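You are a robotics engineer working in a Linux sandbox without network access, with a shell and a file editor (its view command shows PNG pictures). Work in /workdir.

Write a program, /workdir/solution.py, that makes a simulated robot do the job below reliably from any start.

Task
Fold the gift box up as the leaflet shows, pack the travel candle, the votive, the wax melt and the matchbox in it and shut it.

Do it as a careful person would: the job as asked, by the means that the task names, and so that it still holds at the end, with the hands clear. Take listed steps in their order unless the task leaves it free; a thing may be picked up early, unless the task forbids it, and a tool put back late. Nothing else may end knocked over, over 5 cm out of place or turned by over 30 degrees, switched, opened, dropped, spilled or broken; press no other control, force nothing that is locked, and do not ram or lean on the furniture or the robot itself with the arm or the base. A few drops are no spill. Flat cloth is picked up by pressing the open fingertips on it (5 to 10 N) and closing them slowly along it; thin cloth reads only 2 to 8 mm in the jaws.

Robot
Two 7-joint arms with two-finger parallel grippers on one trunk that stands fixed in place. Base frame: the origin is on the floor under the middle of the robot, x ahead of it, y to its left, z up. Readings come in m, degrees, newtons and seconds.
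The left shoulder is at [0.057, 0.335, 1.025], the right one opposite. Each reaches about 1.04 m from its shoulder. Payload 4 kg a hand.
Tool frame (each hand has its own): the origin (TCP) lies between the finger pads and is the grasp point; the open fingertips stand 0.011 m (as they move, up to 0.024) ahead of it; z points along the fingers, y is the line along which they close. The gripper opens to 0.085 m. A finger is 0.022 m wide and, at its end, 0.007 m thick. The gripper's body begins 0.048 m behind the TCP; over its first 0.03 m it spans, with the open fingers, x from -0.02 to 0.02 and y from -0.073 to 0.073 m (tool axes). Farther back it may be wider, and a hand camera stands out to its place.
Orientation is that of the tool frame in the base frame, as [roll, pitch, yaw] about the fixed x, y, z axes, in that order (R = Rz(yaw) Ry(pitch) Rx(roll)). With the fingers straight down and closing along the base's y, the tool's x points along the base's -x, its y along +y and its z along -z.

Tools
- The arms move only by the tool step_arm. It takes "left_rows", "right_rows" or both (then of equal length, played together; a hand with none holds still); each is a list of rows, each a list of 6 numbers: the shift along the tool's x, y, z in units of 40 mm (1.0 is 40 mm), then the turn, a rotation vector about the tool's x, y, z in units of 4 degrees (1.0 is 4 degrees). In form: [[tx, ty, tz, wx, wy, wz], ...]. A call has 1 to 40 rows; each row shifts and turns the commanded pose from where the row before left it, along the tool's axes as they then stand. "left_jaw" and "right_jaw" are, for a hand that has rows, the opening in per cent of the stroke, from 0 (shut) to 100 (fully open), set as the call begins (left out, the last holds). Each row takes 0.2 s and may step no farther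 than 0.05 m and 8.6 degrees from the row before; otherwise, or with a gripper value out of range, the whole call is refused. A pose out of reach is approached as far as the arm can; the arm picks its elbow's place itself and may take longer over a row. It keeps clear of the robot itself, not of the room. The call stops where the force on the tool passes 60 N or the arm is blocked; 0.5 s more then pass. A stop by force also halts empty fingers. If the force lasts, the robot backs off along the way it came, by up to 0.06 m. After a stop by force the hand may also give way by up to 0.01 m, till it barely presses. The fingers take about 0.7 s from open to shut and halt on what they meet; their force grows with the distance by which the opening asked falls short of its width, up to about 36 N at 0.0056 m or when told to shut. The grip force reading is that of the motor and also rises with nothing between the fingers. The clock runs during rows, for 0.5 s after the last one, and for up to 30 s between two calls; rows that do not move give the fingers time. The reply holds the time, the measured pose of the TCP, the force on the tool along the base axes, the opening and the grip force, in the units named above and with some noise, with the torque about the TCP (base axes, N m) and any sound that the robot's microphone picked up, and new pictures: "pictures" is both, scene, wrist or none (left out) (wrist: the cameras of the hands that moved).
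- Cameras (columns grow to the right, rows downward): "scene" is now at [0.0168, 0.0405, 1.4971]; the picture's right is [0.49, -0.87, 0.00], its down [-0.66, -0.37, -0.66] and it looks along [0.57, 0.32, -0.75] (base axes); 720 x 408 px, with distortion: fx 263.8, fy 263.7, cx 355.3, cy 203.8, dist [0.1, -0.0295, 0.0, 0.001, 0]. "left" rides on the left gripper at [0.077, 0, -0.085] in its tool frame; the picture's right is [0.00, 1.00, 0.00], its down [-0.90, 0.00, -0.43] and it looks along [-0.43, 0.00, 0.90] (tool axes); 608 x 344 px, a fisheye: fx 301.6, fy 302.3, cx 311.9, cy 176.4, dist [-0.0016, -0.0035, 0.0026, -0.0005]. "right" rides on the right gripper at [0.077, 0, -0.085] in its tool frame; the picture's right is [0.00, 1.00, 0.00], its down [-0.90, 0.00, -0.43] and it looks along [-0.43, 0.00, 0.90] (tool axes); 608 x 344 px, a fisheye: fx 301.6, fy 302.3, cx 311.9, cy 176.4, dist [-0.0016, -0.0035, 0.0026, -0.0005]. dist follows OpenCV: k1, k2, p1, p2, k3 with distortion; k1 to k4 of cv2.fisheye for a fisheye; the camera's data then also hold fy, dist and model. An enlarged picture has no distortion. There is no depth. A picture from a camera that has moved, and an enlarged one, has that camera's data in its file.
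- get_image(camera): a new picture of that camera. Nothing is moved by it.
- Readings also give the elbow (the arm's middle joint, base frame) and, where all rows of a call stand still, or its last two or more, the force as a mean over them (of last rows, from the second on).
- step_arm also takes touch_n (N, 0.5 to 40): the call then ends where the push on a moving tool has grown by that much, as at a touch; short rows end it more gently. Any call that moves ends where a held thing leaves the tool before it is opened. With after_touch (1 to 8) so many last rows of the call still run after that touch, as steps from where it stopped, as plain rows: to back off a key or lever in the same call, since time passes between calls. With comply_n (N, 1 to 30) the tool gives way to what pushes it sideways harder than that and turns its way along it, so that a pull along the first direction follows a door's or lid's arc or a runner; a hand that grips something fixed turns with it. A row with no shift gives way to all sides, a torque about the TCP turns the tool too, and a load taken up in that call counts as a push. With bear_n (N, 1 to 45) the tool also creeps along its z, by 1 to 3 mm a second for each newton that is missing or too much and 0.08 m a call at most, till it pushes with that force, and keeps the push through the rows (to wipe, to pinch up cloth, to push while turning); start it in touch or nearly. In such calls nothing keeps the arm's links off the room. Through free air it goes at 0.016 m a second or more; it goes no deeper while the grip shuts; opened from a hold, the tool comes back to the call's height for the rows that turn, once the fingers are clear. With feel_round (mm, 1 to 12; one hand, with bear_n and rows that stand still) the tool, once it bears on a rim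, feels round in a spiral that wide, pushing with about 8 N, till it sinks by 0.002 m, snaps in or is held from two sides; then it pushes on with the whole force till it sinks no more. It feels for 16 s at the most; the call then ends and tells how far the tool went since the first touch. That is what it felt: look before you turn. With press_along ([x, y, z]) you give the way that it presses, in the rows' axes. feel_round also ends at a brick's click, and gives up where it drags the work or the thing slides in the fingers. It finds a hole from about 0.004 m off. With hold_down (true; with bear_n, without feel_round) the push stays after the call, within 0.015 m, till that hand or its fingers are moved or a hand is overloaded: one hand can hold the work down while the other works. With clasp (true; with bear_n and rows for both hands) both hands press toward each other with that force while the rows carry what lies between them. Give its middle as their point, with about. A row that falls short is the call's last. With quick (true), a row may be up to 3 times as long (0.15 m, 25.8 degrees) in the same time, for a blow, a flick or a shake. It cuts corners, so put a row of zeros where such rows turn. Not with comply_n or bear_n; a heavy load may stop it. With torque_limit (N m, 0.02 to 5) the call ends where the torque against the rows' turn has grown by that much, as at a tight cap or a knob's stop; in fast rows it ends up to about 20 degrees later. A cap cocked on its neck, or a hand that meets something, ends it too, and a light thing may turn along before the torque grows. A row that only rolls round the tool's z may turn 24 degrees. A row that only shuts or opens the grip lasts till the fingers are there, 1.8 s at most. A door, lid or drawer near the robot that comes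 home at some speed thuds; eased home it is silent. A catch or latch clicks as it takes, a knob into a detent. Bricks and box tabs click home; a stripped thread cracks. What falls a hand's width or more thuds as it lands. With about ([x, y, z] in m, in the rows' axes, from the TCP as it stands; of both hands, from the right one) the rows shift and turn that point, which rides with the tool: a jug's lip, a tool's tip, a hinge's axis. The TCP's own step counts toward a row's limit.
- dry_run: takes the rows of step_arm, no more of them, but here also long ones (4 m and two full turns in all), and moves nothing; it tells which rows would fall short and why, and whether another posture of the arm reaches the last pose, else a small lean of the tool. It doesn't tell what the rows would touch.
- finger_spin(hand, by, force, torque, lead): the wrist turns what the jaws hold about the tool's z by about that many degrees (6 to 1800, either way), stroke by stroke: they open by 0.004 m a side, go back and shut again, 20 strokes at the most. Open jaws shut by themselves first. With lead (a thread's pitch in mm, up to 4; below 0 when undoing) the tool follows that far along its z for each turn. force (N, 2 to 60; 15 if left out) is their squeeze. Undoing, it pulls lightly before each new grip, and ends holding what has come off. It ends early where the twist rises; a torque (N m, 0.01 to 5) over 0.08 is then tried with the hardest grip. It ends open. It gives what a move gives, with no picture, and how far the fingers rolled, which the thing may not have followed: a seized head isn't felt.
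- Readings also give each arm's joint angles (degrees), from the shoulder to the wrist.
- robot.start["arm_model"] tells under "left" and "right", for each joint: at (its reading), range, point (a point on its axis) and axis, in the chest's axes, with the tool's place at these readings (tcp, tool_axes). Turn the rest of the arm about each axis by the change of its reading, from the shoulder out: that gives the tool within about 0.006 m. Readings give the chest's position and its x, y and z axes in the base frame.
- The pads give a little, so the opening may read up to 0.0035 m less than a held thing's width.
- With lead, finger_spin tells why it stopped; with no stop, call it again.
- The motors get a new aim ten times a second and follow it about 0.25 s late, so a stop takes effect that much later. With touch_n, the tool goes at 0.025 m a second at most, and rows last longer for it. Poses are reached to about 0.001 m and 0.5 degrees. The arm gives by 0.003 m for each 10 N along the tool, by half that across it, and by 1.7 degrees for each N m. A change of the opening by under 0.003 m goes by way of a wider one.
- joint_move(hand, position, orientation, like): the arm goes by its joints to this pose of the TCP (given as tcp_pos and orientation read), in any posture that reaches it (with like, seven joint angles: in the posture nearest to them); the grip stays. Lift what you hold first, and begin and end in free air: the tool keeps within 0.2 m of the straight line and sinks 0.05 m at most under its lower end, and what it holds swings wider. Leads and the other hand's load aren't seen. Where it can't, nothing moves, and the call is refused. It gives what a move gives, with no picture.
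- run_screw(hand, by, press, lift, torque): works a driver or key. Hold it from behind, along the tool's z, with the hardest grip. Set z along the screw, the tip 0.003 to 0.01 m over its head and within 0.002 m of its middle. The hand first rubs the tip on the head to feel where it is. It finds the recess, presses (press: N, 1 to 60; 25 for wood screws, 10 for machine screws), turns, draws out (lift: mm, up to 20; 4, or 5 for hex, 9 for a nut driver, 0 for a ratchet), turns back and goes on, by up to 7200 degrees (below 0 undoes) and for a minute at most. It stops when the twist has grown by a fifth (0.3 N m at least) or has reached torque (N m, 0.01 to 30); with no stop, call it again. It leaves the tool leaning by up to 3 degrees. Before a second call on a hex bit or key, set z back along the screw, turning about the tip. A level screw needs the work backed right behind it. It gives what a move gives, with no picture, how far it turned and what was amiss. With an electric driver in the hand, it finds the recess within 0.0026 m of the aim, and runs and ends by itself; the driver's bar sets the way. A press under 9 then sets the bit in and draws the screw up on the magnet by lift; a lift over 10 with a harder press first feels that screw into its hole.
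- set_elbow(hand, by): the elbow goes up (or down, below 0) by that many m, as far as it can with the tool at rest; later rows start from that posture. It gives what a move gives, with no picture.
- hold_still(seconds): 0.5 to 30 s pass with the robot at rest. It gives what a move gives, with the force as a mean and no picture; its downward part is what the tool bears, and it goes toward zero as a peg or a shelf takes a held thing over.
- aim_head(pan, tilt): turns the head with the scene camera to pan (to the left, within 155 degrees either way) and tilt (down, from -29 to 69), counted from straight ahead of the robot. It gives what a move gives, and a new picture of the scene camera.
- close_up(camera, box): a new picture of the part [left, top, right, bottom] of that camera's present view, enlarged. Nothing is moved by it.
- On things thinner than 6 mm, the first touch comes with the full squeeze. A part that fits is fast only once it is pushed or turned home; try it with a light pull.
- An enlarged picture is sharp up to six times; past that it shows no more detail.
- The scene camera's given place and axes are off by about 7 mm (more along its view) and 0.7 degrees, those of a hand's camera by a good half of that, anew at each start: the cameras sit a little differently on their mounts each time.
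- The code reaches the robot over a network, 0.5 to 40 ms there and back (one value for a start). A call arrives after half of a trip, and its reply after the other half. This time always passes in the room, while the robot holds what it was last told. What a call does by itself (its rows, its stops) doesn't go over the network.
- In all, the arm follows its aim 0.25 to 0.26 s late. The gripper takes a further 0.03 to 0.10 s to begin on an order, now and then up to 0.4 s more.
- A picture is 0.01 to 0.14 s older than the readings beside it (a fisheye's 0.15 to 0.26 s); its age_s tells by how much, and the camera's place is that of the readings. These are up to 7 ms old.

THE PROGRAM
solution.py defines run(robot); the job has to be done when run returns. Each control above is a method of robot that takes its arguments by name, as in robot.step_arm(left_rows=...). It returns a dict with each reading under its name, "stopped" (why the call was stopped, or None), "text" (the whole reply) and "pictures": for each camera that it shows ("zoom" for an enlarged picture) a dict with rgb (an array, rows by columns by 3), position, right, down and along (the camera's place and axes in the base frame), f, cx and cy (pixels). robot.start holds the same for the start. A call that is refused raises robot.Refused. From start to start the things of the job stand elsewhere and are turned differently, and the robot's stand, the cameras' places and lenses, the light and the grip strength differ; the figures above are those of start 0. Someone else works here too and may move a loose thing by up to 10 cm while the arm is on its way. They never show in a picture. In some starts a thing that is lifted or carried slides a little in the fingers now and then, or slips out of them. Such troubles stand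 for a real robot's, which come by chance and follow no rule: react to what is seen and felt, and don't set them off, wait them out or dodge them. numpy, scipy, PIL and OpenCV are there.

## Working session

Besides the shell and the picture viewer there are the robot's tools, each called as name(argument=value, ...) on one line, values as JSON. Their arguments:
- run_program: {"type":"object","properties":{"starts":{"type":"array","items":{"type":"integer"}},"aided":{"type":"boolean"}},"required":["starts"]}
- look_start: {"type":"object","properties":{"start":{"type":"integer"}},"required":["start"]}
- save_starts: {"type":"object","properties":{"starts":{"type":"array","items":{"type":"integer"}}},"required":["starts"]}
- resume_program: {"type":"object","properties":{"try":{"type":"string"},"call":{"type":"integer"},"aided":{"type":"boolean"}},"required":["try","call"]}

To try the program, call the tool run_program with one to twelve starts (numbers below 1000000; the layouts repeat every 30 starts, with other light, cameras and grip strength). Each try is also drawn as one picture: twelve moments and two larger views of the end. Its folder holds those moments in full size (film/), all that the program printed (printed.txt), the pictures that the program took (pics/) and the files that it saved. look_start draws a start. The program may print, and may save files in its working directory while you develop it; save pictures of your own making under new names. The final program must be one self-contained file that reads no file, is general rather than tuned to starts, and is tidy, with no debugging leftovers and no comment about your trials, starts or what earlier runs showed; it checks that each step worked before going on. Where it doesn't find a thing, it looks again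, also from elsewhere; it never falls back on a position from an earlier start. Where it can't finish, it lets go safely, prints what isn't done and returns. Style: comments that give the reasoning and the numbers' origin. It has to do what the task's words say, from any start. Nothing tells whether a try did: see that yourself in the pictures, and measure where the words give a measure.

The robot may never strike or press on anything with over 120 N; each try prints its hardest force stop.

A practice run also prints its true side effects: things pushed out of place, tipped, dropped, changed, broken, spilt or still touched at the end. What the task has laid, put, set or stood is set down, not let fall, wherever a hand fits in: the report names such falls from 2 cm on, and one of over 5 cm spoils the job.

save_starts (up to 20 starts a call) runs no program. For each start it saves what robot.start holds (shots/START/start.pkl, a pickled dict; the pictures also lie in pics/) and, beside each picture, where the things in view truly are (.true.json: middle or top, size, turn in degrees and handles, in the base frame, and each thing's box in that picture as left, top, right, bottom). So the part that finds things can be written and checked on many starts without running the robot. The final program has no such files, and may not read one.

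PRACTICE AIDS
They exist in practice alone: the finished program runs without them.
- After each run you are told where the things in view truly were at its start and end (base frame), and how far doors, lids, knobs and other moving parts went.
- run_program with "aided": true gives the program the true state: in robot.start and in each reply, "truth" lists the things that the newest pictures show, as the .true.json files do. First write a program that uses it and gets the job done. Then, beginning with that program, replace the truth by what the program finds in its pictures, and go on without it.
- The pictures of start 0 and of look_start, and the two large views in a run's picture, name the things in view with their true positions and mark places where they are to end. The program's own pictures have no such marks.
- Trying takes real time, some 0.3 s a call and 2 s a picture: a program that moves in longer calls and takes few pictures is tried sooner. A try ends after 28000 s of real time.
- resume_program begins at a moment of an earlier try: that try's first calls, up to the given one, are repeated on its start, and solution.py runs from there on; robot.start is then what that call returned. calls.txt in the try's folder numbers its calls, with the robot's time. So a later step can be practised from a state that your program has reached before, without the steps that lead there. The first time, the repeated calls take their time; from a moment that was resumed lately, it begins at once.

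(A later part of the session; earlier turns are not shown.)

View /workdir/pics/m.png

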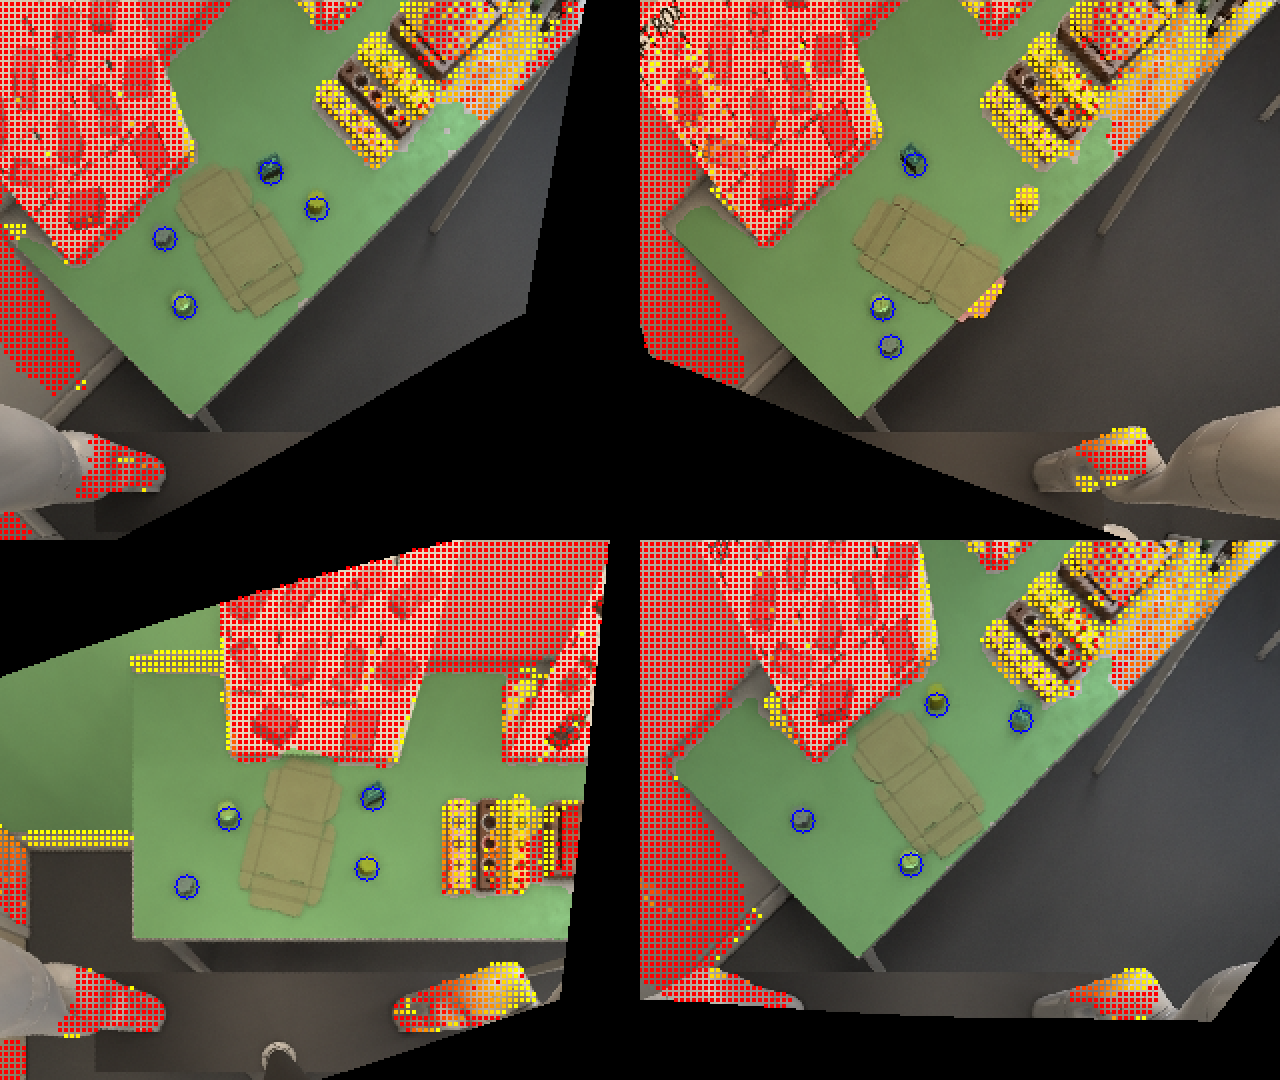

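```bash
cd /workdir; ls; wc -l src/*.py; cat src/10_geometry.py src/20_arms.py src/30_card.py
```

```text
L
M
collect.py
colours.py
e1.py
e2.py
full.py
kin.py
lib.py
mont.py
pics
runs
shots
solution.py
src
start0
t1.py
t2.py
t3.py
top.py
vis.py
  142 src/10_geometry.py
   96 src/20_arms.py
  106 src/30_card.py
  315 src/40_vision.py
  248 src/50_motion.py
  907 total
"""Fold the gift box as its leaflet shows, pack the four things in it and shut it.

Lengths are in mm, angles in degrees and forces in N; the robot's metres are converted where they
come in. One hand holds the card down while the other, with shut fingers, folds it. A model of the
card is fitted to the pictures before and after every fold, and a model of the arms picks the hand
and the postures that reach the work without touching anything else.
"""
import itertools

import cv2
import numpy as np
from scipy import ndimage
from scipy.optimize import least_squares
from scipy.spatial import cKDTree
from scipy.spatial.distance import cdist
from scipy.spatial.transform import Rotation

HANDS = ("left", "right")
EX, EY, UP = np.eye(3)


class Failed(Exception):
    """A step that could not be done."""


# ---------------------------------------------------------------------------------------------
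# Geometry
# ---------------------------------------------------------------------------------------------

def vec(*values):
    return np.array(values, float)


def wrap(angle):
    return (angle + 180) % 360 - 180


def other(hand):
    return HANDS[hand == "left"]


def azimuth(v):
    return np.degrees(np.arctan2(v[..., 1], v[..., 0]))


def toward(angle):
    """The level unit vector with this azimuth."""
    a = np.radians(angle)
    return np.stack([np.cos(a), np.sin(a), 0 * a], -1)


def turn(rotation_vector):
    return Rotation.from_rotvec(np.radians(rotation_vector)).as_matrix()


def turn_about(axis, angle):
    return turn(np.multiply.outer(angle, axis))


def placed(frame, points):
    """Points given in a level frame (x, y, z, yaw), in the base frame."""
    return np.asarray(points, float) @ turn_about(UP, frame[3]).T + frame[:3]


def local(frame, points):
    return (np.asarray(points, float) - frame[:3]) @ turn_about(UP, frame[3])


def along_outline(corners, spacing):
    """Points evenly spread along a closed polygon."""
    points = []
    for a, b in zip(corners, np.roll(corners, -1, 0)):
        n = max(1, round(np.linalg.norm(b - a) / spacing))
        points.append(a + np.outer((np.arange(n) + 0.5) / n, b - a))
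    return np.vstack(points)


# A stance is a hand's pose as six numbers: the fingertips' place; the lean of the hand from the
# upright, as a level vector in degrees; and the azimuth of its camera side. A straight line
# between two stances never takes the wrist the long way round.

def stance(tip, camera, tilt=0.0, lean=0.0):
    return np.r_[tip, tilt * toward(lean)[:2], camera].astype(float)


def stances(tips, camera, tilt=0.0, lean=0.0):
    return np.array([stance(tip, camera, tilt, lean) for tip in tips])


def moved(pose, shift):
    return pose + np.r_[shift, 0, 0, 0]


def stances_placed(frame, poses):
    out = np.array(poses, float)
    out[..., :3] = placed(frame, out[..., :3])
    out[..., 3:5] = out[..., 3:5] @ turn_about(UP, frame[3])[:2, :2].T
    out[..., 5] += frame[3]
    return out


def leaning(lean):
    return turn(np.stack([-lean[..., 1], lean[..., 0], 0 * lean[..., 0]], -1))


def tip_length(opening):
    """From the TCP to the fingertips: 11 mm when open, 24 when shut, on a 57.5 mm link's arc."""
    return np.sqrt(57.5 ** 2 - (opening / 2 - 5.7) ** 2) - 33


def tool_pose(pose, opening):
    """The TCP and the tool's axes of stances."""
    axes = leaning(pose[..., 3:5]) @ turn_about(UP, pose[..., 5]) * [1, -1, -1]
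    return pose[..., :3] - axes[..., 2] * tip_length(opening), axes


def stance_of(tcp, axes, opening):
    z = axes[:, 2]
    lean = np.degrees(np.arccos(np.clip(-z[2], -1, 1))) * toward(azimuth(-z))[:2]
    return np.r_[tcp + z * tip_length(opening), lean, azimuth(leaning(lean).T @ axes[:, 0])]


def step_counts(way, step, turn_step):
    """How many steps of at most this size each leg of a way takes."""
    legs = np.diff(way, axis=0)
    steps = np.maximum(np.linalg.norm(legs[:, :3], axis=1) / step,
                       np.linalg.norm(legs[:, 3:], axis=1) / turn_step)
    return np.maximum(1, np.ceil(steps - 1e-6)).astype(int)


def subdivided(way, counts):
    """The stances after each step, without the first."""
    return np.vstack([np.linspace(a, b, n + 1)[1:] for a, b, n in zip(way, way[1:], counts)])


def sampled(way, step=25, turn_step=10):
    way = np.array(way, float)
    if len(way) == 1:
        return way
    return np.vstack([way[:1], subdivided(way, step_counts(way, step, turn_step))])


# ---------------------------------------------------------------------------------------------
# The arms: reach and bulk
# ---------------------------------------------------------------------------------------------

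# Link lengths from robot.start["arm_model"]. The right arm is the left one's mirror image.
SHOULDER = vec(60, 335, 1025)
UPPER_ARM, FOREARM, WRIST_TO_TCP = 421.0, 314.5, 309.5
MIRROR = {"left": vec(1, 1, 1), "right": vec(1, -1, 1)}
# The joints' ranges, less 10 to 20 degrees at the stops, at the straight elbow and at the
# straight wrist: near those the controller swings the elbow out.
JOINT_LOW = vec(-150, -1000, -165, 20, -165, 18, -163)
JOINT_HIGH = vec(150, 115, 165, 138, 165, 112, 163)

# The hand as spheres (x, y, z, radius) in the tool frame, measured in the scene camera's close-ups.
HAND_BODY = np.array([
    (0, 0, -75, 37), (0, 0, -110, 42), (0, 0, -150, 48), (0, 0, -195, 48), (0, 0, -240, 50),
    (-30, 0, -100, 28), (79, 0, -94, 26), (50, 0, -105, 24), (48, 25, -150, 34),
    (48, -25, -150, 34)], float)
FINGER_SPHERES = 4  # the first spheres of an arm, which are meant to touch the work


def hand_spheres(opening):
    half, tip = opening / 2, tip_length(opening)
    links = [(half + 3, tip - 12, 11), (half + 3, tip - 30, 13), (0.6 * half + 18, -34, 18),
             (0.3 * half + 39, -58, 22), (40, -80, 22)]
    fingers = [(0, side * y, z, radius) for y, z, radius in links for side in (1, -1)]
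    return np.vstack([fingers, HAND_BODY])


def joint_angles(hand, tcp, axes):
    """The joints and the elbow's place for tool poses, with the elbow up as the controller has it."""
    mirror = MIRROR[hand]
    axes = axes * np.outer(mirror, mirror)
    wrist = tcp * mirror - axes[:, :, 2] * WRIST_TO_TCP
    span = np.linalg.norm(wrist - SHOULDER, axis=1, keepdims=True)
    out = (wrist - SHOULDER) / span
    up = UP - out * out[:, 2:]
    foot = np.minimum((UPPER_ARM ** 2 - FOREARM ** 2 + span ** 2) / (2 * span), UPPER_ARM)
    rise = np.sqrt(np.maximum(UPPER_ARM ** 2 - foot ** 2, 0))
    elbow = SHOULDER + out * foot + up / np.linalg.norm(up, axis=1, keepdims=True) * rise
    angles, link_axes = [], np.eye(3)[None]
    for link in (elbow - SHOULDER, wrist - elbow, axes[:, :, 2]):
        d = (link[:, None] @ link_axes)[:, 0]
        roll = azimuth(d)
        bend = np.degrees(np.arctan2(np.hypot(d[:, 0], d[:, 1]), d[:, 2]))
        link_axes = link_axes @ turn_about(UP, roll) @ turn_about(EY, bend)
        angles += [roll, bend]
    angles.append(wrap(azimuth((axes[:, None, :, 0] @ link_axes)[:, 0]) - 180))
    return np.stack(angles, 1), elbow * mirror


def arm_spheres(hand, tcp, axes, opening, elbow):
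    """Spheres round the hand, forearm and upper arm, for each of the tool poses."""
    hand_model = hand_spheres(opening)
    wrist = tcp - axes[:, :, 2] * WRIST_TO_TCP
    shoulder = SHOULDER * MIRROR[hand]
    links = [wrist + t * (elbow - wrist) for t in np.linspace(0, 1, 6)]
    links += [elbow + t * (shoulder - elbow) for t in (0.2, 0.4, 0.6)]
    centres = np.concatenate([tcp[:, None] + hand_model[:, :3] @ axes.transpose(0, 2, 1),
                              np.stack(links, 1)], 1)
    # The links are 92 mm thick; the rest allows for the elbow's own choice of place.
    radii = np.r_[hand_model[:, 3], 58, 58, 60, 63, 66, 70, 64, 58, 56]
    return np.concatenate([centres, np.broadcast_to(radii[:, None], (len(tcp), len(radii), 1))], 2)


def postures(hand, poses, opening=0.0):
    """For stances: the degrees to spare in the tightest joint, the spheres and the joints."""
    tcp, axes = tool_pose(np.atleast_2d(poses), opening)
    joints, elbow = joint_angles(hand, tcp, axes)
    spare = np.minimum(joints - JOINT_LOW, JOINT_HIGH - joints).min(1)
    return spare, arm_spheres(hand, tcp, axes, opening, elbow), joints


def unwound(hand, pose, last_joint=None):
    """The same stance, with the camera's azimuth counted as the wrist's last joint turns."""
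    tcp, axes = tool_pose(pose[None], 0)
    if last_joint is None:
        last_joint = joint_angles(hand, tcp, axes)[0][0, 6]
    wrist = tcp[0] - axes[0, :, 2] * WRIST_TO_TCP
    near = azimuth(wrist - SHOULDER * MIRROR[hand]) - last_joint * MIRROR[hand][1]
    return np.r_[pose[:5], near + wrap(pose[5] - near)]


def sphere_gap(spheres, others):
    """For each set of spheres, the least gap to the other spheres."""
    others = others.reshape(-1, 4)
    gaps = (cdist(spheres[..., :3].reshape(-1, 3), others[:, :3]) - others[:, 3]).min(1)
    return (gaps.reshape(spheres.shape[:-1]) - spheres[..., 3]).min(-1)


def point_gap(spheres, tree):
    """For each set of spheres, the least gap to a cloud of points; wide gaps count as 60 mm."""
    distance = tree.query(spheres[..., :3], distance_upper_bound=130)[0]
    return np.minimum(distance - spheres[..., 3], 60).min(-1)


# ---------------------------------------------------------------------------------------------
# The card
# ---------------------------------------------------------------------------------------------

# The flat blank in its own frame: the origin under the middle of the base, y toward the lid,
# z up. Measured in hand-camera pictures laid flat onto the table's plane.
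THICK = 3.0
SIDE_HINGE, SIDE_EDGE, EAR_HINGE = 71.5, 106.2, 60.7
FRONT_HINGE, TOP_HINGE, INNER_HINGE, INNER_EDGE = -64.0, -99.2, -105.9, -138.2
BACK_HINGE, LID_HINGE, FLAP_HINGE, FLAP_EDGE = 64.2, 99.1, 217.3, 243.8
WING_HINGE, WING_EDGE = 67.0, 93.5
WALL_HEIGHT = 38.0
SIDE_NAME = {-1: "left", 1: "right"}


def symmetric(*right_half):
    return list(right_half) + [(-x, y) for x, y in right_half[::-1]]


def card_panels():
    """Each panel's parent, a point on its hinge, the way it extends from there, and its outline."""
    panels = {
        "base": (None, (0, 0), (0, 1), symmetric((SIDE_HINGE, FRONT_HINGE), (SIDE_HINGE, BACK_HINGE))),
        "front": ("base", (0, FRONT_HINGE), (0, -1), symmetric((SIDE_HINGE, FRONT_HINGE), (SIDE_HINGE, TOP_HINGE))),
        "top": ("front", (0, TOP_HINGE), (0, -1), symmetric((68, TOP_HINGE), (68, INNER_HINGE))),
        "inner": ("top", (0, INNER_HINGE), (0, -1),
                  symmetric((68, INNER_HINGE), (65.2, INNER_EDGE), (57.5, INNER_EDGE), (53.5, -141.2),
                            (25, -141.2), (20.5, INNER_EDGE))),
        "back": ("base", (0, BACK_HINGE), (0, 1), symmetric((SIDE_HINGE, BACK_HINGE), (SIDE_HINGE, LID_HINGE))),
        "lid": ("back", (0, LID_HINGE), (0, 1), symmetric((WING_HINGE, LID_HINGE), (WING_HINGE, FLAP_HINGE))),
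        "flap": ("lid", (0, FLAP_HINGE), (0, 1), symmetric((62, FLAP_HINGE), (50.5, FLAP_EDGE))),
    }
    wall = [(SIDE_HINGE, -EAR_HINGE), (SIDE_EDGE, -EAR_HINGE), (SIDE_EDGE, EAR_HINGE), (SIDE_HINGE, EAR_HINGE)]
    ear = [(74.5, EAR_HINGE), (104.1, EAR_HINGE), (104.1, 84), (94.3, 103.8), (74.5, 103.8)]
    wing = [(WING_HINGE, 105), (76, 109.3), (86, 120.5), (WING_EDGE, 135), (WING_EDGE, 200.3), (WING_HINGE, 210.7)]
    for sx, name in SIDE_NAME.items():
        panels[f"{name} side"] = ("base", (sx * SIDE_HINGE, 0), (sx, 0), np.multiply(wall, (sx, 1)))
        panels[f"{name} wing"] = ("lid", (sx * WING_HINGE, 0), (sx, 0), np.multiply(wing, (sx, 1)))
        for sy, end in ((-1, "front"), (1, "back")):
            panels[f"{name} {end} ear"] = (f"{name} side", (0, sy * EAR_HINGE), (0, sy), np.multiply(ear, (sx, sy)))
    return {name: (parent, vec(*hinge, THICK / 2), np.cross(vec(*out, 0), UP),
                   np.c_[outline, np.zeros(len(outline))])
            for name, (parent, hinge, out, outline) in panels.items()}


PANELS = card_panels()


def panel_cover(outline, spacing=9):
    """Points that cover a panel, for clearances."""
    low, high = outline.min(0), outline.max(0)
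    contour = outline[:, :2].astype(np.float32)
    grid = [(x, y, 0) for x in np.arange(low[0], high[0], spacing) for y in np.arange(low[1], high[1], spacing)
            if cv2.pointPolygonTest(contour, (x, y), False) > 0]
    return np.vstack([along_outline(outline, spacing), outline] + grid) + UP * THICK / 2


PANEL_COVER = {name: panel_cover(panel[3]) for name, panel in PANELS.items()}


class Card:
    """The box as it lies: x, y, the table's height z, yaw, and each hinge's angle by its panel's name.

    The angle of "base" is the body's tilt, which is below 0 when its front is off the table.
    """

    def __init__(self, values):
        self.values = {**dict.fromkeys(PANELS, 0.0), **values}

    def __getitem__(self, name):
        return self.values[name]

    def changed(self, values):
        return Card({**self.values, **values})

    def frame(self):
        return vec(self["x"], self["y"], self["z"], self["yaw"])

    def maps(self):
        """For each panel, the rotation and shift that take its flat points to the base frame."""
        turns = turn(np.array([panel[2] * self[name] for name, panel in PANELS.items()]))
        maps = {None: (turn_about(UP, self["yaw"]), self.frame()[:3])}
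        for (name, (parent, hinge, _, _)), fold in zip(PANELS.items(), turns):
            axes, shift = maps[parent]
            maps[name] = (axes @ fold, shift + axes @ (hinge - fold @ hinge))
        del maps[None]
        lowest = min((PANELS[name][3] @ maps[name][0][2] + maps[name][1][2]).min() for name in ("base", "lid"))
        return {name: (axes, shift + UP * (self["z"] - lowest)) for name, (axes, shift) in maps.items()}

    def lid_frame(self):
        """The level frame in which the lid has its flat coordinates, were it pressed to the table."""
        axes, shift = self.maps()["lid"]
        hinge = axes @ (EY * LID_HINGE) + shift - toward(self["yaw"] + 90) * LID_HINGE
        return vec(hinge[0], hinge[1], self["z"], self["yaw"])

    def points(self, names=PANELS):
        maps = self.maps()
        return np.vstack([PANEL_COVER[name] @ maps[name][0].T + maps[name][1] for name in names])


def lid_point(back, lid, distance):
    """(y, z) in the box's frame of a point in the lid's plane, that far from the lid's hinge."""
    wall = (LID_HINGE - BACK_HINGE) * toward(back) + distance * toward(back + lid)
    return vec(BACK_HINGE + wall[0], THICK / 2 + wall[1])
```

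```bash
cd /workdir; cat src/40_vision.py
```

```text
# ---------------------------------------------------------------------------------------------
# Seeing
# ---------------------------------------------------------------------------------------------

# Colours as (log red/green, log blue/green), less those of the picture's greys. Taken that way
# they vary by about 0.03 between cameras and lights. The candle's is its label's, the matchbox's its top's.
COLOURS = {"grey": (0, 0), "card": (0.30, 0.06), "travel candle": (0.14, -0.26), "votive": (0.23, -0.70),
           "wax melt": (0.19, 0.32), "matchbox": (-0.28, 0.30)}
LABEL = {name: number for number, name in enumerate([*COLOURS, "dark"])}

# The task gives a good half of 7 mm and 0.7 degrees as a hand camera's error, and all of it for the
# scene camera. An arm's own readings are off by a millimetre or two.
ERROR_SPREAD = np.repeat([[5, 0.4, 1.5], [8, 0.7, 0.01]], (3, 3, 2), axis=1)

RIM = [along_outline(panel[3], 6) for panel in PANELS.values()]
RIM_PANEL = np.repeat(np.arange(len(RIM)), [len(rim) for rim in RIM])
RIM_ENDS = np.cumsum([len(rim) for rim in RIM])[:-1]
RIM = np.vstack(RIM)


def card_rim(maps, eye):
    """The rim of each panel's face toward the eye. The cut edges are brown and don't count."""
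    axes, shifts = (np.array(part) for part in zip(*maps.values()))
    from_above = ((eye - shifts) * axes[:, :, 2]).sum(1) > THICK / 2
    shifts = shifts + axes[:, :, 2] * THICK * from_above[:, None]
    return (axes[RIM_PANEL] @ RIM[:, :, None])[:, :, 0] + shifts[RIM_PANEL]


def closed(mask, size=5):
    return cv2.morphologyEx(mask.astype(np.uint8), cv2.MORPH_CLOSE, np.ones((size, size), np.uint8)) > 0


def depth_in(mask):
    return cv2.distanceTransform(mask.astype(np.uint8), cv2.DIST_L2, 5)


class View:
    """A picture with its pixels sorted by colour.

    error holds the camera's shift and turn on its mount, in the mount's axes, and the level offset
    of its arm's readings. blockers are spheres round what may hide the card.
    """

    def __init__(self, picture, camera, mount, error, blockers):
        self.picture, self.camera, self.mount, self.error = picture, camera, mount, error
        self.smooth = cv2.GaussianBlur(np.asarray(picture["rgb"], np.float32), (0, 0), 0.7) + 4
        light = self.smooth.mean(2)
        colour = np.log(self.smooth[..., [0, 2]] / self.smooth[..., 1:2])
        greys = (light > 80) & (np.abs(colour[..., 0]) < 0.2) & (np.abs(colour[..., 1] + 0.1) < 0.3)
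        if not greys.any():
            raise Failed("a picture shows nothing to judge its colours by")
        colour -= np.median(colour[greys], axis=0)
        self.light = light / np.median(light[greys])
        self.labels = np.argmin([((colour - known) ** 2).sum(2) for known in COLOURS.values()], 0).astype(np.uint8)
        self.labels[self.light < 0.33] = LABEL["dark"]
        self.pink = closed(self.labels == LABEL["card"])  # closed over the creases and the slits
        self.blocked = self.discs(blockers + [0, 0, 0, 3])
        self.hidden = (self.blocked | ~closed(self.labels != LABEL["dark"], 9)) & ~self.pink
        self.usable = depth_in(np.pad(~self.hidden, 1))[1:-1, 1:-1] > 3
        # The distance to the pink's outline, with hidden pixels taken to be like their nearest neighbours.
        nearest = ndimage.distance_transform_edt(self.hidden, return_distances=False, return_indices=True)
        filled = self.pink[tuple(nearest)]
        signed = np.where(filled, 0.5 - depth_in(filled), depth_in(~filled) - 0.5)
        self.outline_distance = cv2.GaussianBlur(signed.clip(-200, 200), (0, 0), 0.8)

    def eye(self):
        return vec(*self.picture["position"]) * 1000 + self.mount @ self.error[:3] + np.r_[self.error[6:], 0]

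    def project(self, points):
        """The columns and rows of points, by OpenCV's lens models; far off the picture if behind it."""
        p = self.picture
        axes = turn(self.mount @ self.error[3:6]) @ np.column_stack([p["right"], p["down"], p["along"]])
        x, y, z = np.moveaxis((points - self.eye()) @ axes, -1, 0)
        k = p.get("dist")
        if p.get("model") == "fisheye":
            off = np.hypot(x, y) + 1e-9
            angle = np.arctan2(off, z)
            scale = angle * np.polyval([*k[::-1], 1], np.minimum(angle, 1.3) ** 2) / off
            x, y = x * scale, y * scale
        else:
            x, y = x / np.maximum(z, 1), y / np.maximum(z, 1)
            if k is not None:
                r2 = np.minimum(x * x + y * y, 3)
                scale = np.polyval([k[4], k[1], k[0], 1], r2) + 2 * np.clip(k[2] * y + k[3] * x, -0.1, 0.1)
                x, y = x * scale + k[3] * r2, y * scale + k[2] * r2
        return np.stack([p["cx"] + p["f"] * x, p["cy"] + p.get("fy", p["f"]) * y], -1).clip(-5000, 5000)

    def discs(self, spheres):
        mask = np.zeros(self.labels.shape, np.uint8)
        rays = spheres[:, :3] - self.eye()
        distance = np.linalg.norm(rays, axis=1)
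        ahead = (rays @ self.picture["along"] > 0.3 * distance) & (distance > spheres[:, 3] * 1.05)
        across = np.cross(rays, self.picture["down"] + 0.01 * np.asarray(self.picture["right"]))
        across /= np.linalg.norm(across, axis=1, keepdims=True)
        upward = np.cross(rays, across) / distance[:, None]
        ring = toward(np.arange(0, 360, 30))
        for centre, radius, a, b, far in zip(*(part[ahead] for part in (spheres[:, :3], spheres[:, 3], across, upward, distance))):
            rim = centre + radius / np.sqrt(1 - (radius / far) ** 2) * (ring[:, :1] * a + ring[:, 1:2] * b)
            cv2.fillPoly(mask, [self.project(rim).round().astype(np.int32)], 1)
        return mask > 0

    def sample(self, image, points, outside=0):
        """An image's values where points are seen."""
        at = np.atleast_3d(self.project(points).reshape(-1, points.shape[-2], 2)).astype(np.float32)
        values = cv2.remap(image, at, None, cv2.INTER_NEAREST, borderValue=outside)
        return values.reshape(points.shape[:-1] + image.shape[2:])

    def drawn(self, card):
        """The card's silhouette, and the pixels of its rim points."""
        pixels = self.project(card_rim(card.maps(), self.eye()))
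        mask = np.zeros(self.labels.shape, np.uint8)
        for face in np.split((pixels * 8).round().astype(np.int32), RIM_ENDS):
            cv2.fillPoly(mask, [face], 1, shift=3)
        return mask > 0, pixels

    def area_per_pixel(self, card):
        return (np.linalg.norm(card.frame()[:3] - self.eye()) / self.picture["f"]) ** 2

    def outline_points(self, card):
        """Which rim points lie on the silhouette's outline, where nothing hides it."""
        mask, pixels = self.drawn(card)
        pixels = pixels[None].astype(np.float32)
        depth = cv2.remap(depth_in(closed(mask)), pixels, None, cv2.INTER_LINEAR, borderValue=9)[0]
        usable = cv2.remap(self.usable.astype(np.uint8), pixels, None, cv2.INTER_NEAREST)[0]
        return (depth < 1.8) & (usable > 0)

    def offsets(self, maps, chosen):
        """How many pixels those rim points lie outside the pink."""
        pixels = self.project(card_rim(maps, self.eye())[chosen])
        return ndimage.map_coordinates(self.outline_distance, pixels.T[::-1], order=1, mode="nearest")


def agreement(card, views):
    """The area in square mm where the model covers pink, less that where it covers something else."""
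    total = 0.0
    for view in views:
        mask = view.drawn(card)[0]
        total += (2 * np.count_nonzero(mask & view.pink) - np.count_nonzero(mask & ~view.hidden)) * view.area_per_pixel(card)
    return total


def scanned(card, views, name, values):
    """The card with that one value tried in turn; the present one is kept unless another is clearly better."""
    trials = [card] + [card.changed({name: value}) for value in values]
    return max(trials, key=lambda trial: agreement(trial, views) - 0.5 * abs(trial[name] - card[name]))


def fitted(card, views, spread, errors=None, prior=None):
    """Fit the card's outline to the pink one by robust Gauss-Newton steps.

    spread names the values to fit, with how far each may be from the prior's. errors, if given, are
    the cameras' mounting errors and are fitted too, in place. Returns the card, the share of its
    visible outline that lies within 2 pixels of the pink's, and how uncertain each value remains.
    """
    names, cameras = list(spread), sorted({view.camera for view in views}) if errors else []
    x = np.concatenate([[card[name] for name in names]] + [errors[camera] for camera in cameras])
    expected = np.r_[[(prior or card)[name] for name in names], np.zeros(8 * len(cameras))]
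    sigma = np.concatenate([list(spread.values())] + [ERROR_SPREAD[int(camera == "scene")] for camera in cameras])

    def unpack(x):
        for i, camera in enumerate(cameras):
            errors[camera][:] = x[len(names) + 8 * i:][:8]
        return card.changed(dict(zip(names, x)))

    def offsets(x):
        maps = unpack(x).maps()
        return np.concatenate([view.offsets(maps, part) for view, part in zip(views, chosen)])

    for pixels in (12, 6, 3, 2, 1.5) if not errors else (20, 12, 6, 3, 2, 1.5, 1.5):
        chosen = [view.outline_points(unpack(x)) for view in views]
        for _ in range(2):
            now = offsets(x)
            slopes = np.stack([(offsets(x + 0.1 * unit) - now) / 0.1 for unit in np.eye(len(x))], 1)
            # Neighbouring points share their errors, so ten of them count as one.
            weights = 0.1 / (1 + (now / pixels) ** 2) ** 2
            stiffness = slopes.T @ (slopes * weights[:, None]) + np.diag(sigma ** -2.0)
            x = x - np.linalg.solve(stiffness, slopes.T @ (weights * now) + (x - expected) / sigma ** 2)
    close = np.abs(offsets(x)) < 2
    doubt = dict(zip(names, np.sqrt(np.diag(np.linalg.inv(stiffness)))))
    return unpack(x), close.sum() / max(len(close), 40), doubt


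def plane_grid(centre, half, spacing):
    """Points on the level plane through centre; the first index runs along x, the second along y."""
    steps = np.arange(-half, half + spacing / 2, spacing)
    return centre + np.stack([*np.meshgrid(steps, steps, indexing="ij"), np.zeros((len(steps),) * 2)], -1)


def find_blank(view, table):
    """The flat blank as the pink patch of about its area, 690 square cm; None if there is none."""
    grid = plane_grid(vec(500, 0, table + THICK), 1000, 4)
    patches, count = ndimage.label(ndimage.binary_opening(view.sample(view.pink.astype(np.uint8), grid), iterations=2))
    areas = np.bincount(patches.ravel())[1:] * 16
    if not count or areas.max() < 40000:
        return None
    middle = grid[patches == np.argmax(areas) + 1].mean(0)
    offset = Card(dict(x=0, y=0, z=0, yaw=0)).points().mean(0)[1]
    fits = []
    for half in (0, 180):  # the outline is nearly the same end for end, so both ways are fitted
        trials = [Card(dict(zip("xyz", middle - toward(yaw + 90) * offset), z=table, yaw=yaw))
                  for yaw in range(half, half + 180, 6)]
        rough = max(trials, key=lambda card: agreement(card, [view]))
        fits.append(fitted(rough, [view], dict(x=30, y=30, yaw=15, z=20)))
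    card, share, _ = max(fits, key=lambda fit: fit[1])
    return card if share > 0.7 else None


class TableMap:
    """Where the table is bare, and a cloud of points over whatever else stands on it."""

    SPACING = 5.0

    def __init__(self, view, blank):
        self.level = blank["z"]
        self.grid = plane_grid(vec(500, -100, self.level), 900, self.SPACING)
        steps = np.hypot(*(cv2.Sobel(np.log(view.smooth), -1, dx, 1 - dx) for dx in (0, 1))).max(2) / 8
        plain = (steps < 0.022) & (view.labels == LABEL["grey"]) & (view.light > 0.55)
        card = view.sample(view.drawn(blank)[0].astype(np.uint8), self.grid) > 0
        # The table is the smooth grey round the blank. Its holes are the blank and the loose things.
        patches = ndimage.label(self.opened(view.sample(plain.astype(np.uint8), self.grid) > 0, 12))[0]
        beside = np.bincount(patches[self.grown(card, 40)], minlength=2)
        bare = self.grown(np.isin(patches, 1 + np.flatnonzero(beside[1:] > 0.1 * beside[1:].max())), 7)
        self.top = np.zeros(bare.shape, np.uint8)
        cv2.fillConvexPoly(self.top, cv2.convexHull(np.argwhere(bare)[:, ::-1].astype(np.int32)), 1)
        self.open_ground = bare | (self.grown(card, 20) & (self.top > 0))
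        self.view = view
        self.free, self.points, self.room = None, None, None

    def grown(self, mask, radius):
        return depth_in(~mask) * self.SPACING <= radius

    def opened(self, mask, radius):
        return self.grown(depth_in(mask) * self.SPACING > radius, radius)

    def at(self, image, points):
        cells = np.round((points[..., :2] - self.grid[0, 0, :2]) / self.SPACING).astype(int)
        return image[tuple(np.moveaxis(cells.clip(0, len(image) - 1), -1, 0))]

    def complete(self, things):
        """Count the places of the loose things as bare, and raise obstacles over the rest."""
        view = self.view
        loose = view.discs(np.array([(*thing.middle(), 44) for thing in things]).reshape(-1, 4))
        floor = (view.light < 0.65) & np.isin(view.labels, (LABEL["grey"], LABEL["dark"]))
        solid = ~(floor | loose | view.blocked)
        self.free = self.open_ground | ((view.sample(loose.astype(np.uint8), self.grid) > 0) & (self.top > 0))
        self.free = ~self.opened(~self.free, 7)
        self.room = depth_in(self.free) * self.SPACING
        # What is narrower than 30 mm is the table's own edge or a leg.
        taken = self.opened((view.sample(solid.astype(np.uint8), self.grid) > 0) & ~self.free, 15)
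        # One picture has no depth, so each thing is taken to be as tall as its outline allows, up to the leaflet's 270 mm.
        columns = self.grid[::3, ::3][taken[::3, ::3]][:, None] + np.arange(0, 280, 18.0)[:, None] * UP
        seen_free = view.sample((~solid & ~view.blocked).astype(np.uint8), columns) > 0
        self.points = columns[np.cumsum(seen_free | self.at(self.free, self.shadow(columns)), axis=1) == 0]

    def shadow(self, points):
        """Where the camera's rays through points meet the table."""
        eye = self.view.eye()
        return eye + (points - eye) * ((eye[2] - self.level) / (eye[2] - points[..., 2:]))


# Each thing's height, the width at which it is gripped, its length across that, and the area
# and height of the patch of its colour. The votive and the melt show their sides too.
THINGS = {"travel candle": (26, 48, 48, 1130, 26), "matchbox": (17, 36, 53, 1850, 17),
          "votive": (28, 41, 41, 1320, 14), "wax melt": (18, 44, 46, 1400, 9)}


class Thing:
    """A thing to pack: the middle of its foot, and the azimuth of its length."""

    def __init__(self, name, foot, heading=0.0):
        self.name, self.foot, self.heading = name, foot, heading
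        self.height, self.width, self.length = THINGS[name][:3]
        self.round = name != "matchbox"
        self.radius = (self.length if self.round else np.hypot(self.width, self.length)) / 2

    def middle(self):
        return self.foot + UP * self.height / 2

    def points(self, heights=(0.4, 1)):
        corners = vec((1, 1, 0), (1, -1, 0), (-1, -1, 0), (-1, 1, 0)) * (self.length, self.width, 0) / 2
        rim = toward(np.arange(0, 360, 22.5)) * self.radius if self.round else np.vstack([corners, along_outline(corners, 9)])
        rim = np.vstack([rim, rim * 0.5])
        return np.vstack([placed((*self.foot, self.heading), rim + UP * self.height * h) for h in heights])


def find_thing(view, name, ground, near, within, spacing=1.5):
    """The thing whose foot is about as high as near and within that far of it; None if it isn't seen."""
    height, width, _, area, level = THINGS[name]
    grid = plane_grid(near + UP * level, within + 45, spacing)
    own = view.sample(view.labels, grid) == LABEL[name]
    size = round(8 / spacing) | 1
    own = ndimage.binary_fill_holes(closed(own, size))  # over the lettering
    patches, count = ndimage.label(~closed(~own, size))
    found = []
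    for number, box in enumerate(ndimage.find_objects(patches), 1):
        cells = grid[box][patches[box] == number]
        middle = cells.mean(0)
        ray = view.eye() - middle
        sides = width * 2 * (height - level) * np.hypot(*ray[:2]) / ray[2]
        misfit = abs(np.log(len(cells) * spacing ** 2 / (area + sides)))
        if misfit > 0.4 or np.linalg.norm(middle[:2] - near[:2]) > within:
            continue
        spreads, directions = np.linalg.eigh(np.cov(cells[:, :2].T))
        ring = middle + toward(np.arange(0, 360, 15)) * 55
        # Bare table round it tells it from the pieces of the other kit, some of which have its colour.
        if spreads[1] > 5 * spreads[0] or ground.at(ground.open_ground, ring).mean() < 0.35:
            continue
        (x, y), (a, b), angle = cv2.minAreaRect(cells[:, :2].astype(np.float32))
        heading = angle + 90 * (b > a)
        if name == "matchbox":
            middle = vec(x, y, middle[2])
        found.append((misfit + np.linalg.norm(middle - near) / 1500, Thing(name, middle - UP * level, heading)))
    return min(found, key=lambda pair: pair[0])[1] if found else None
```

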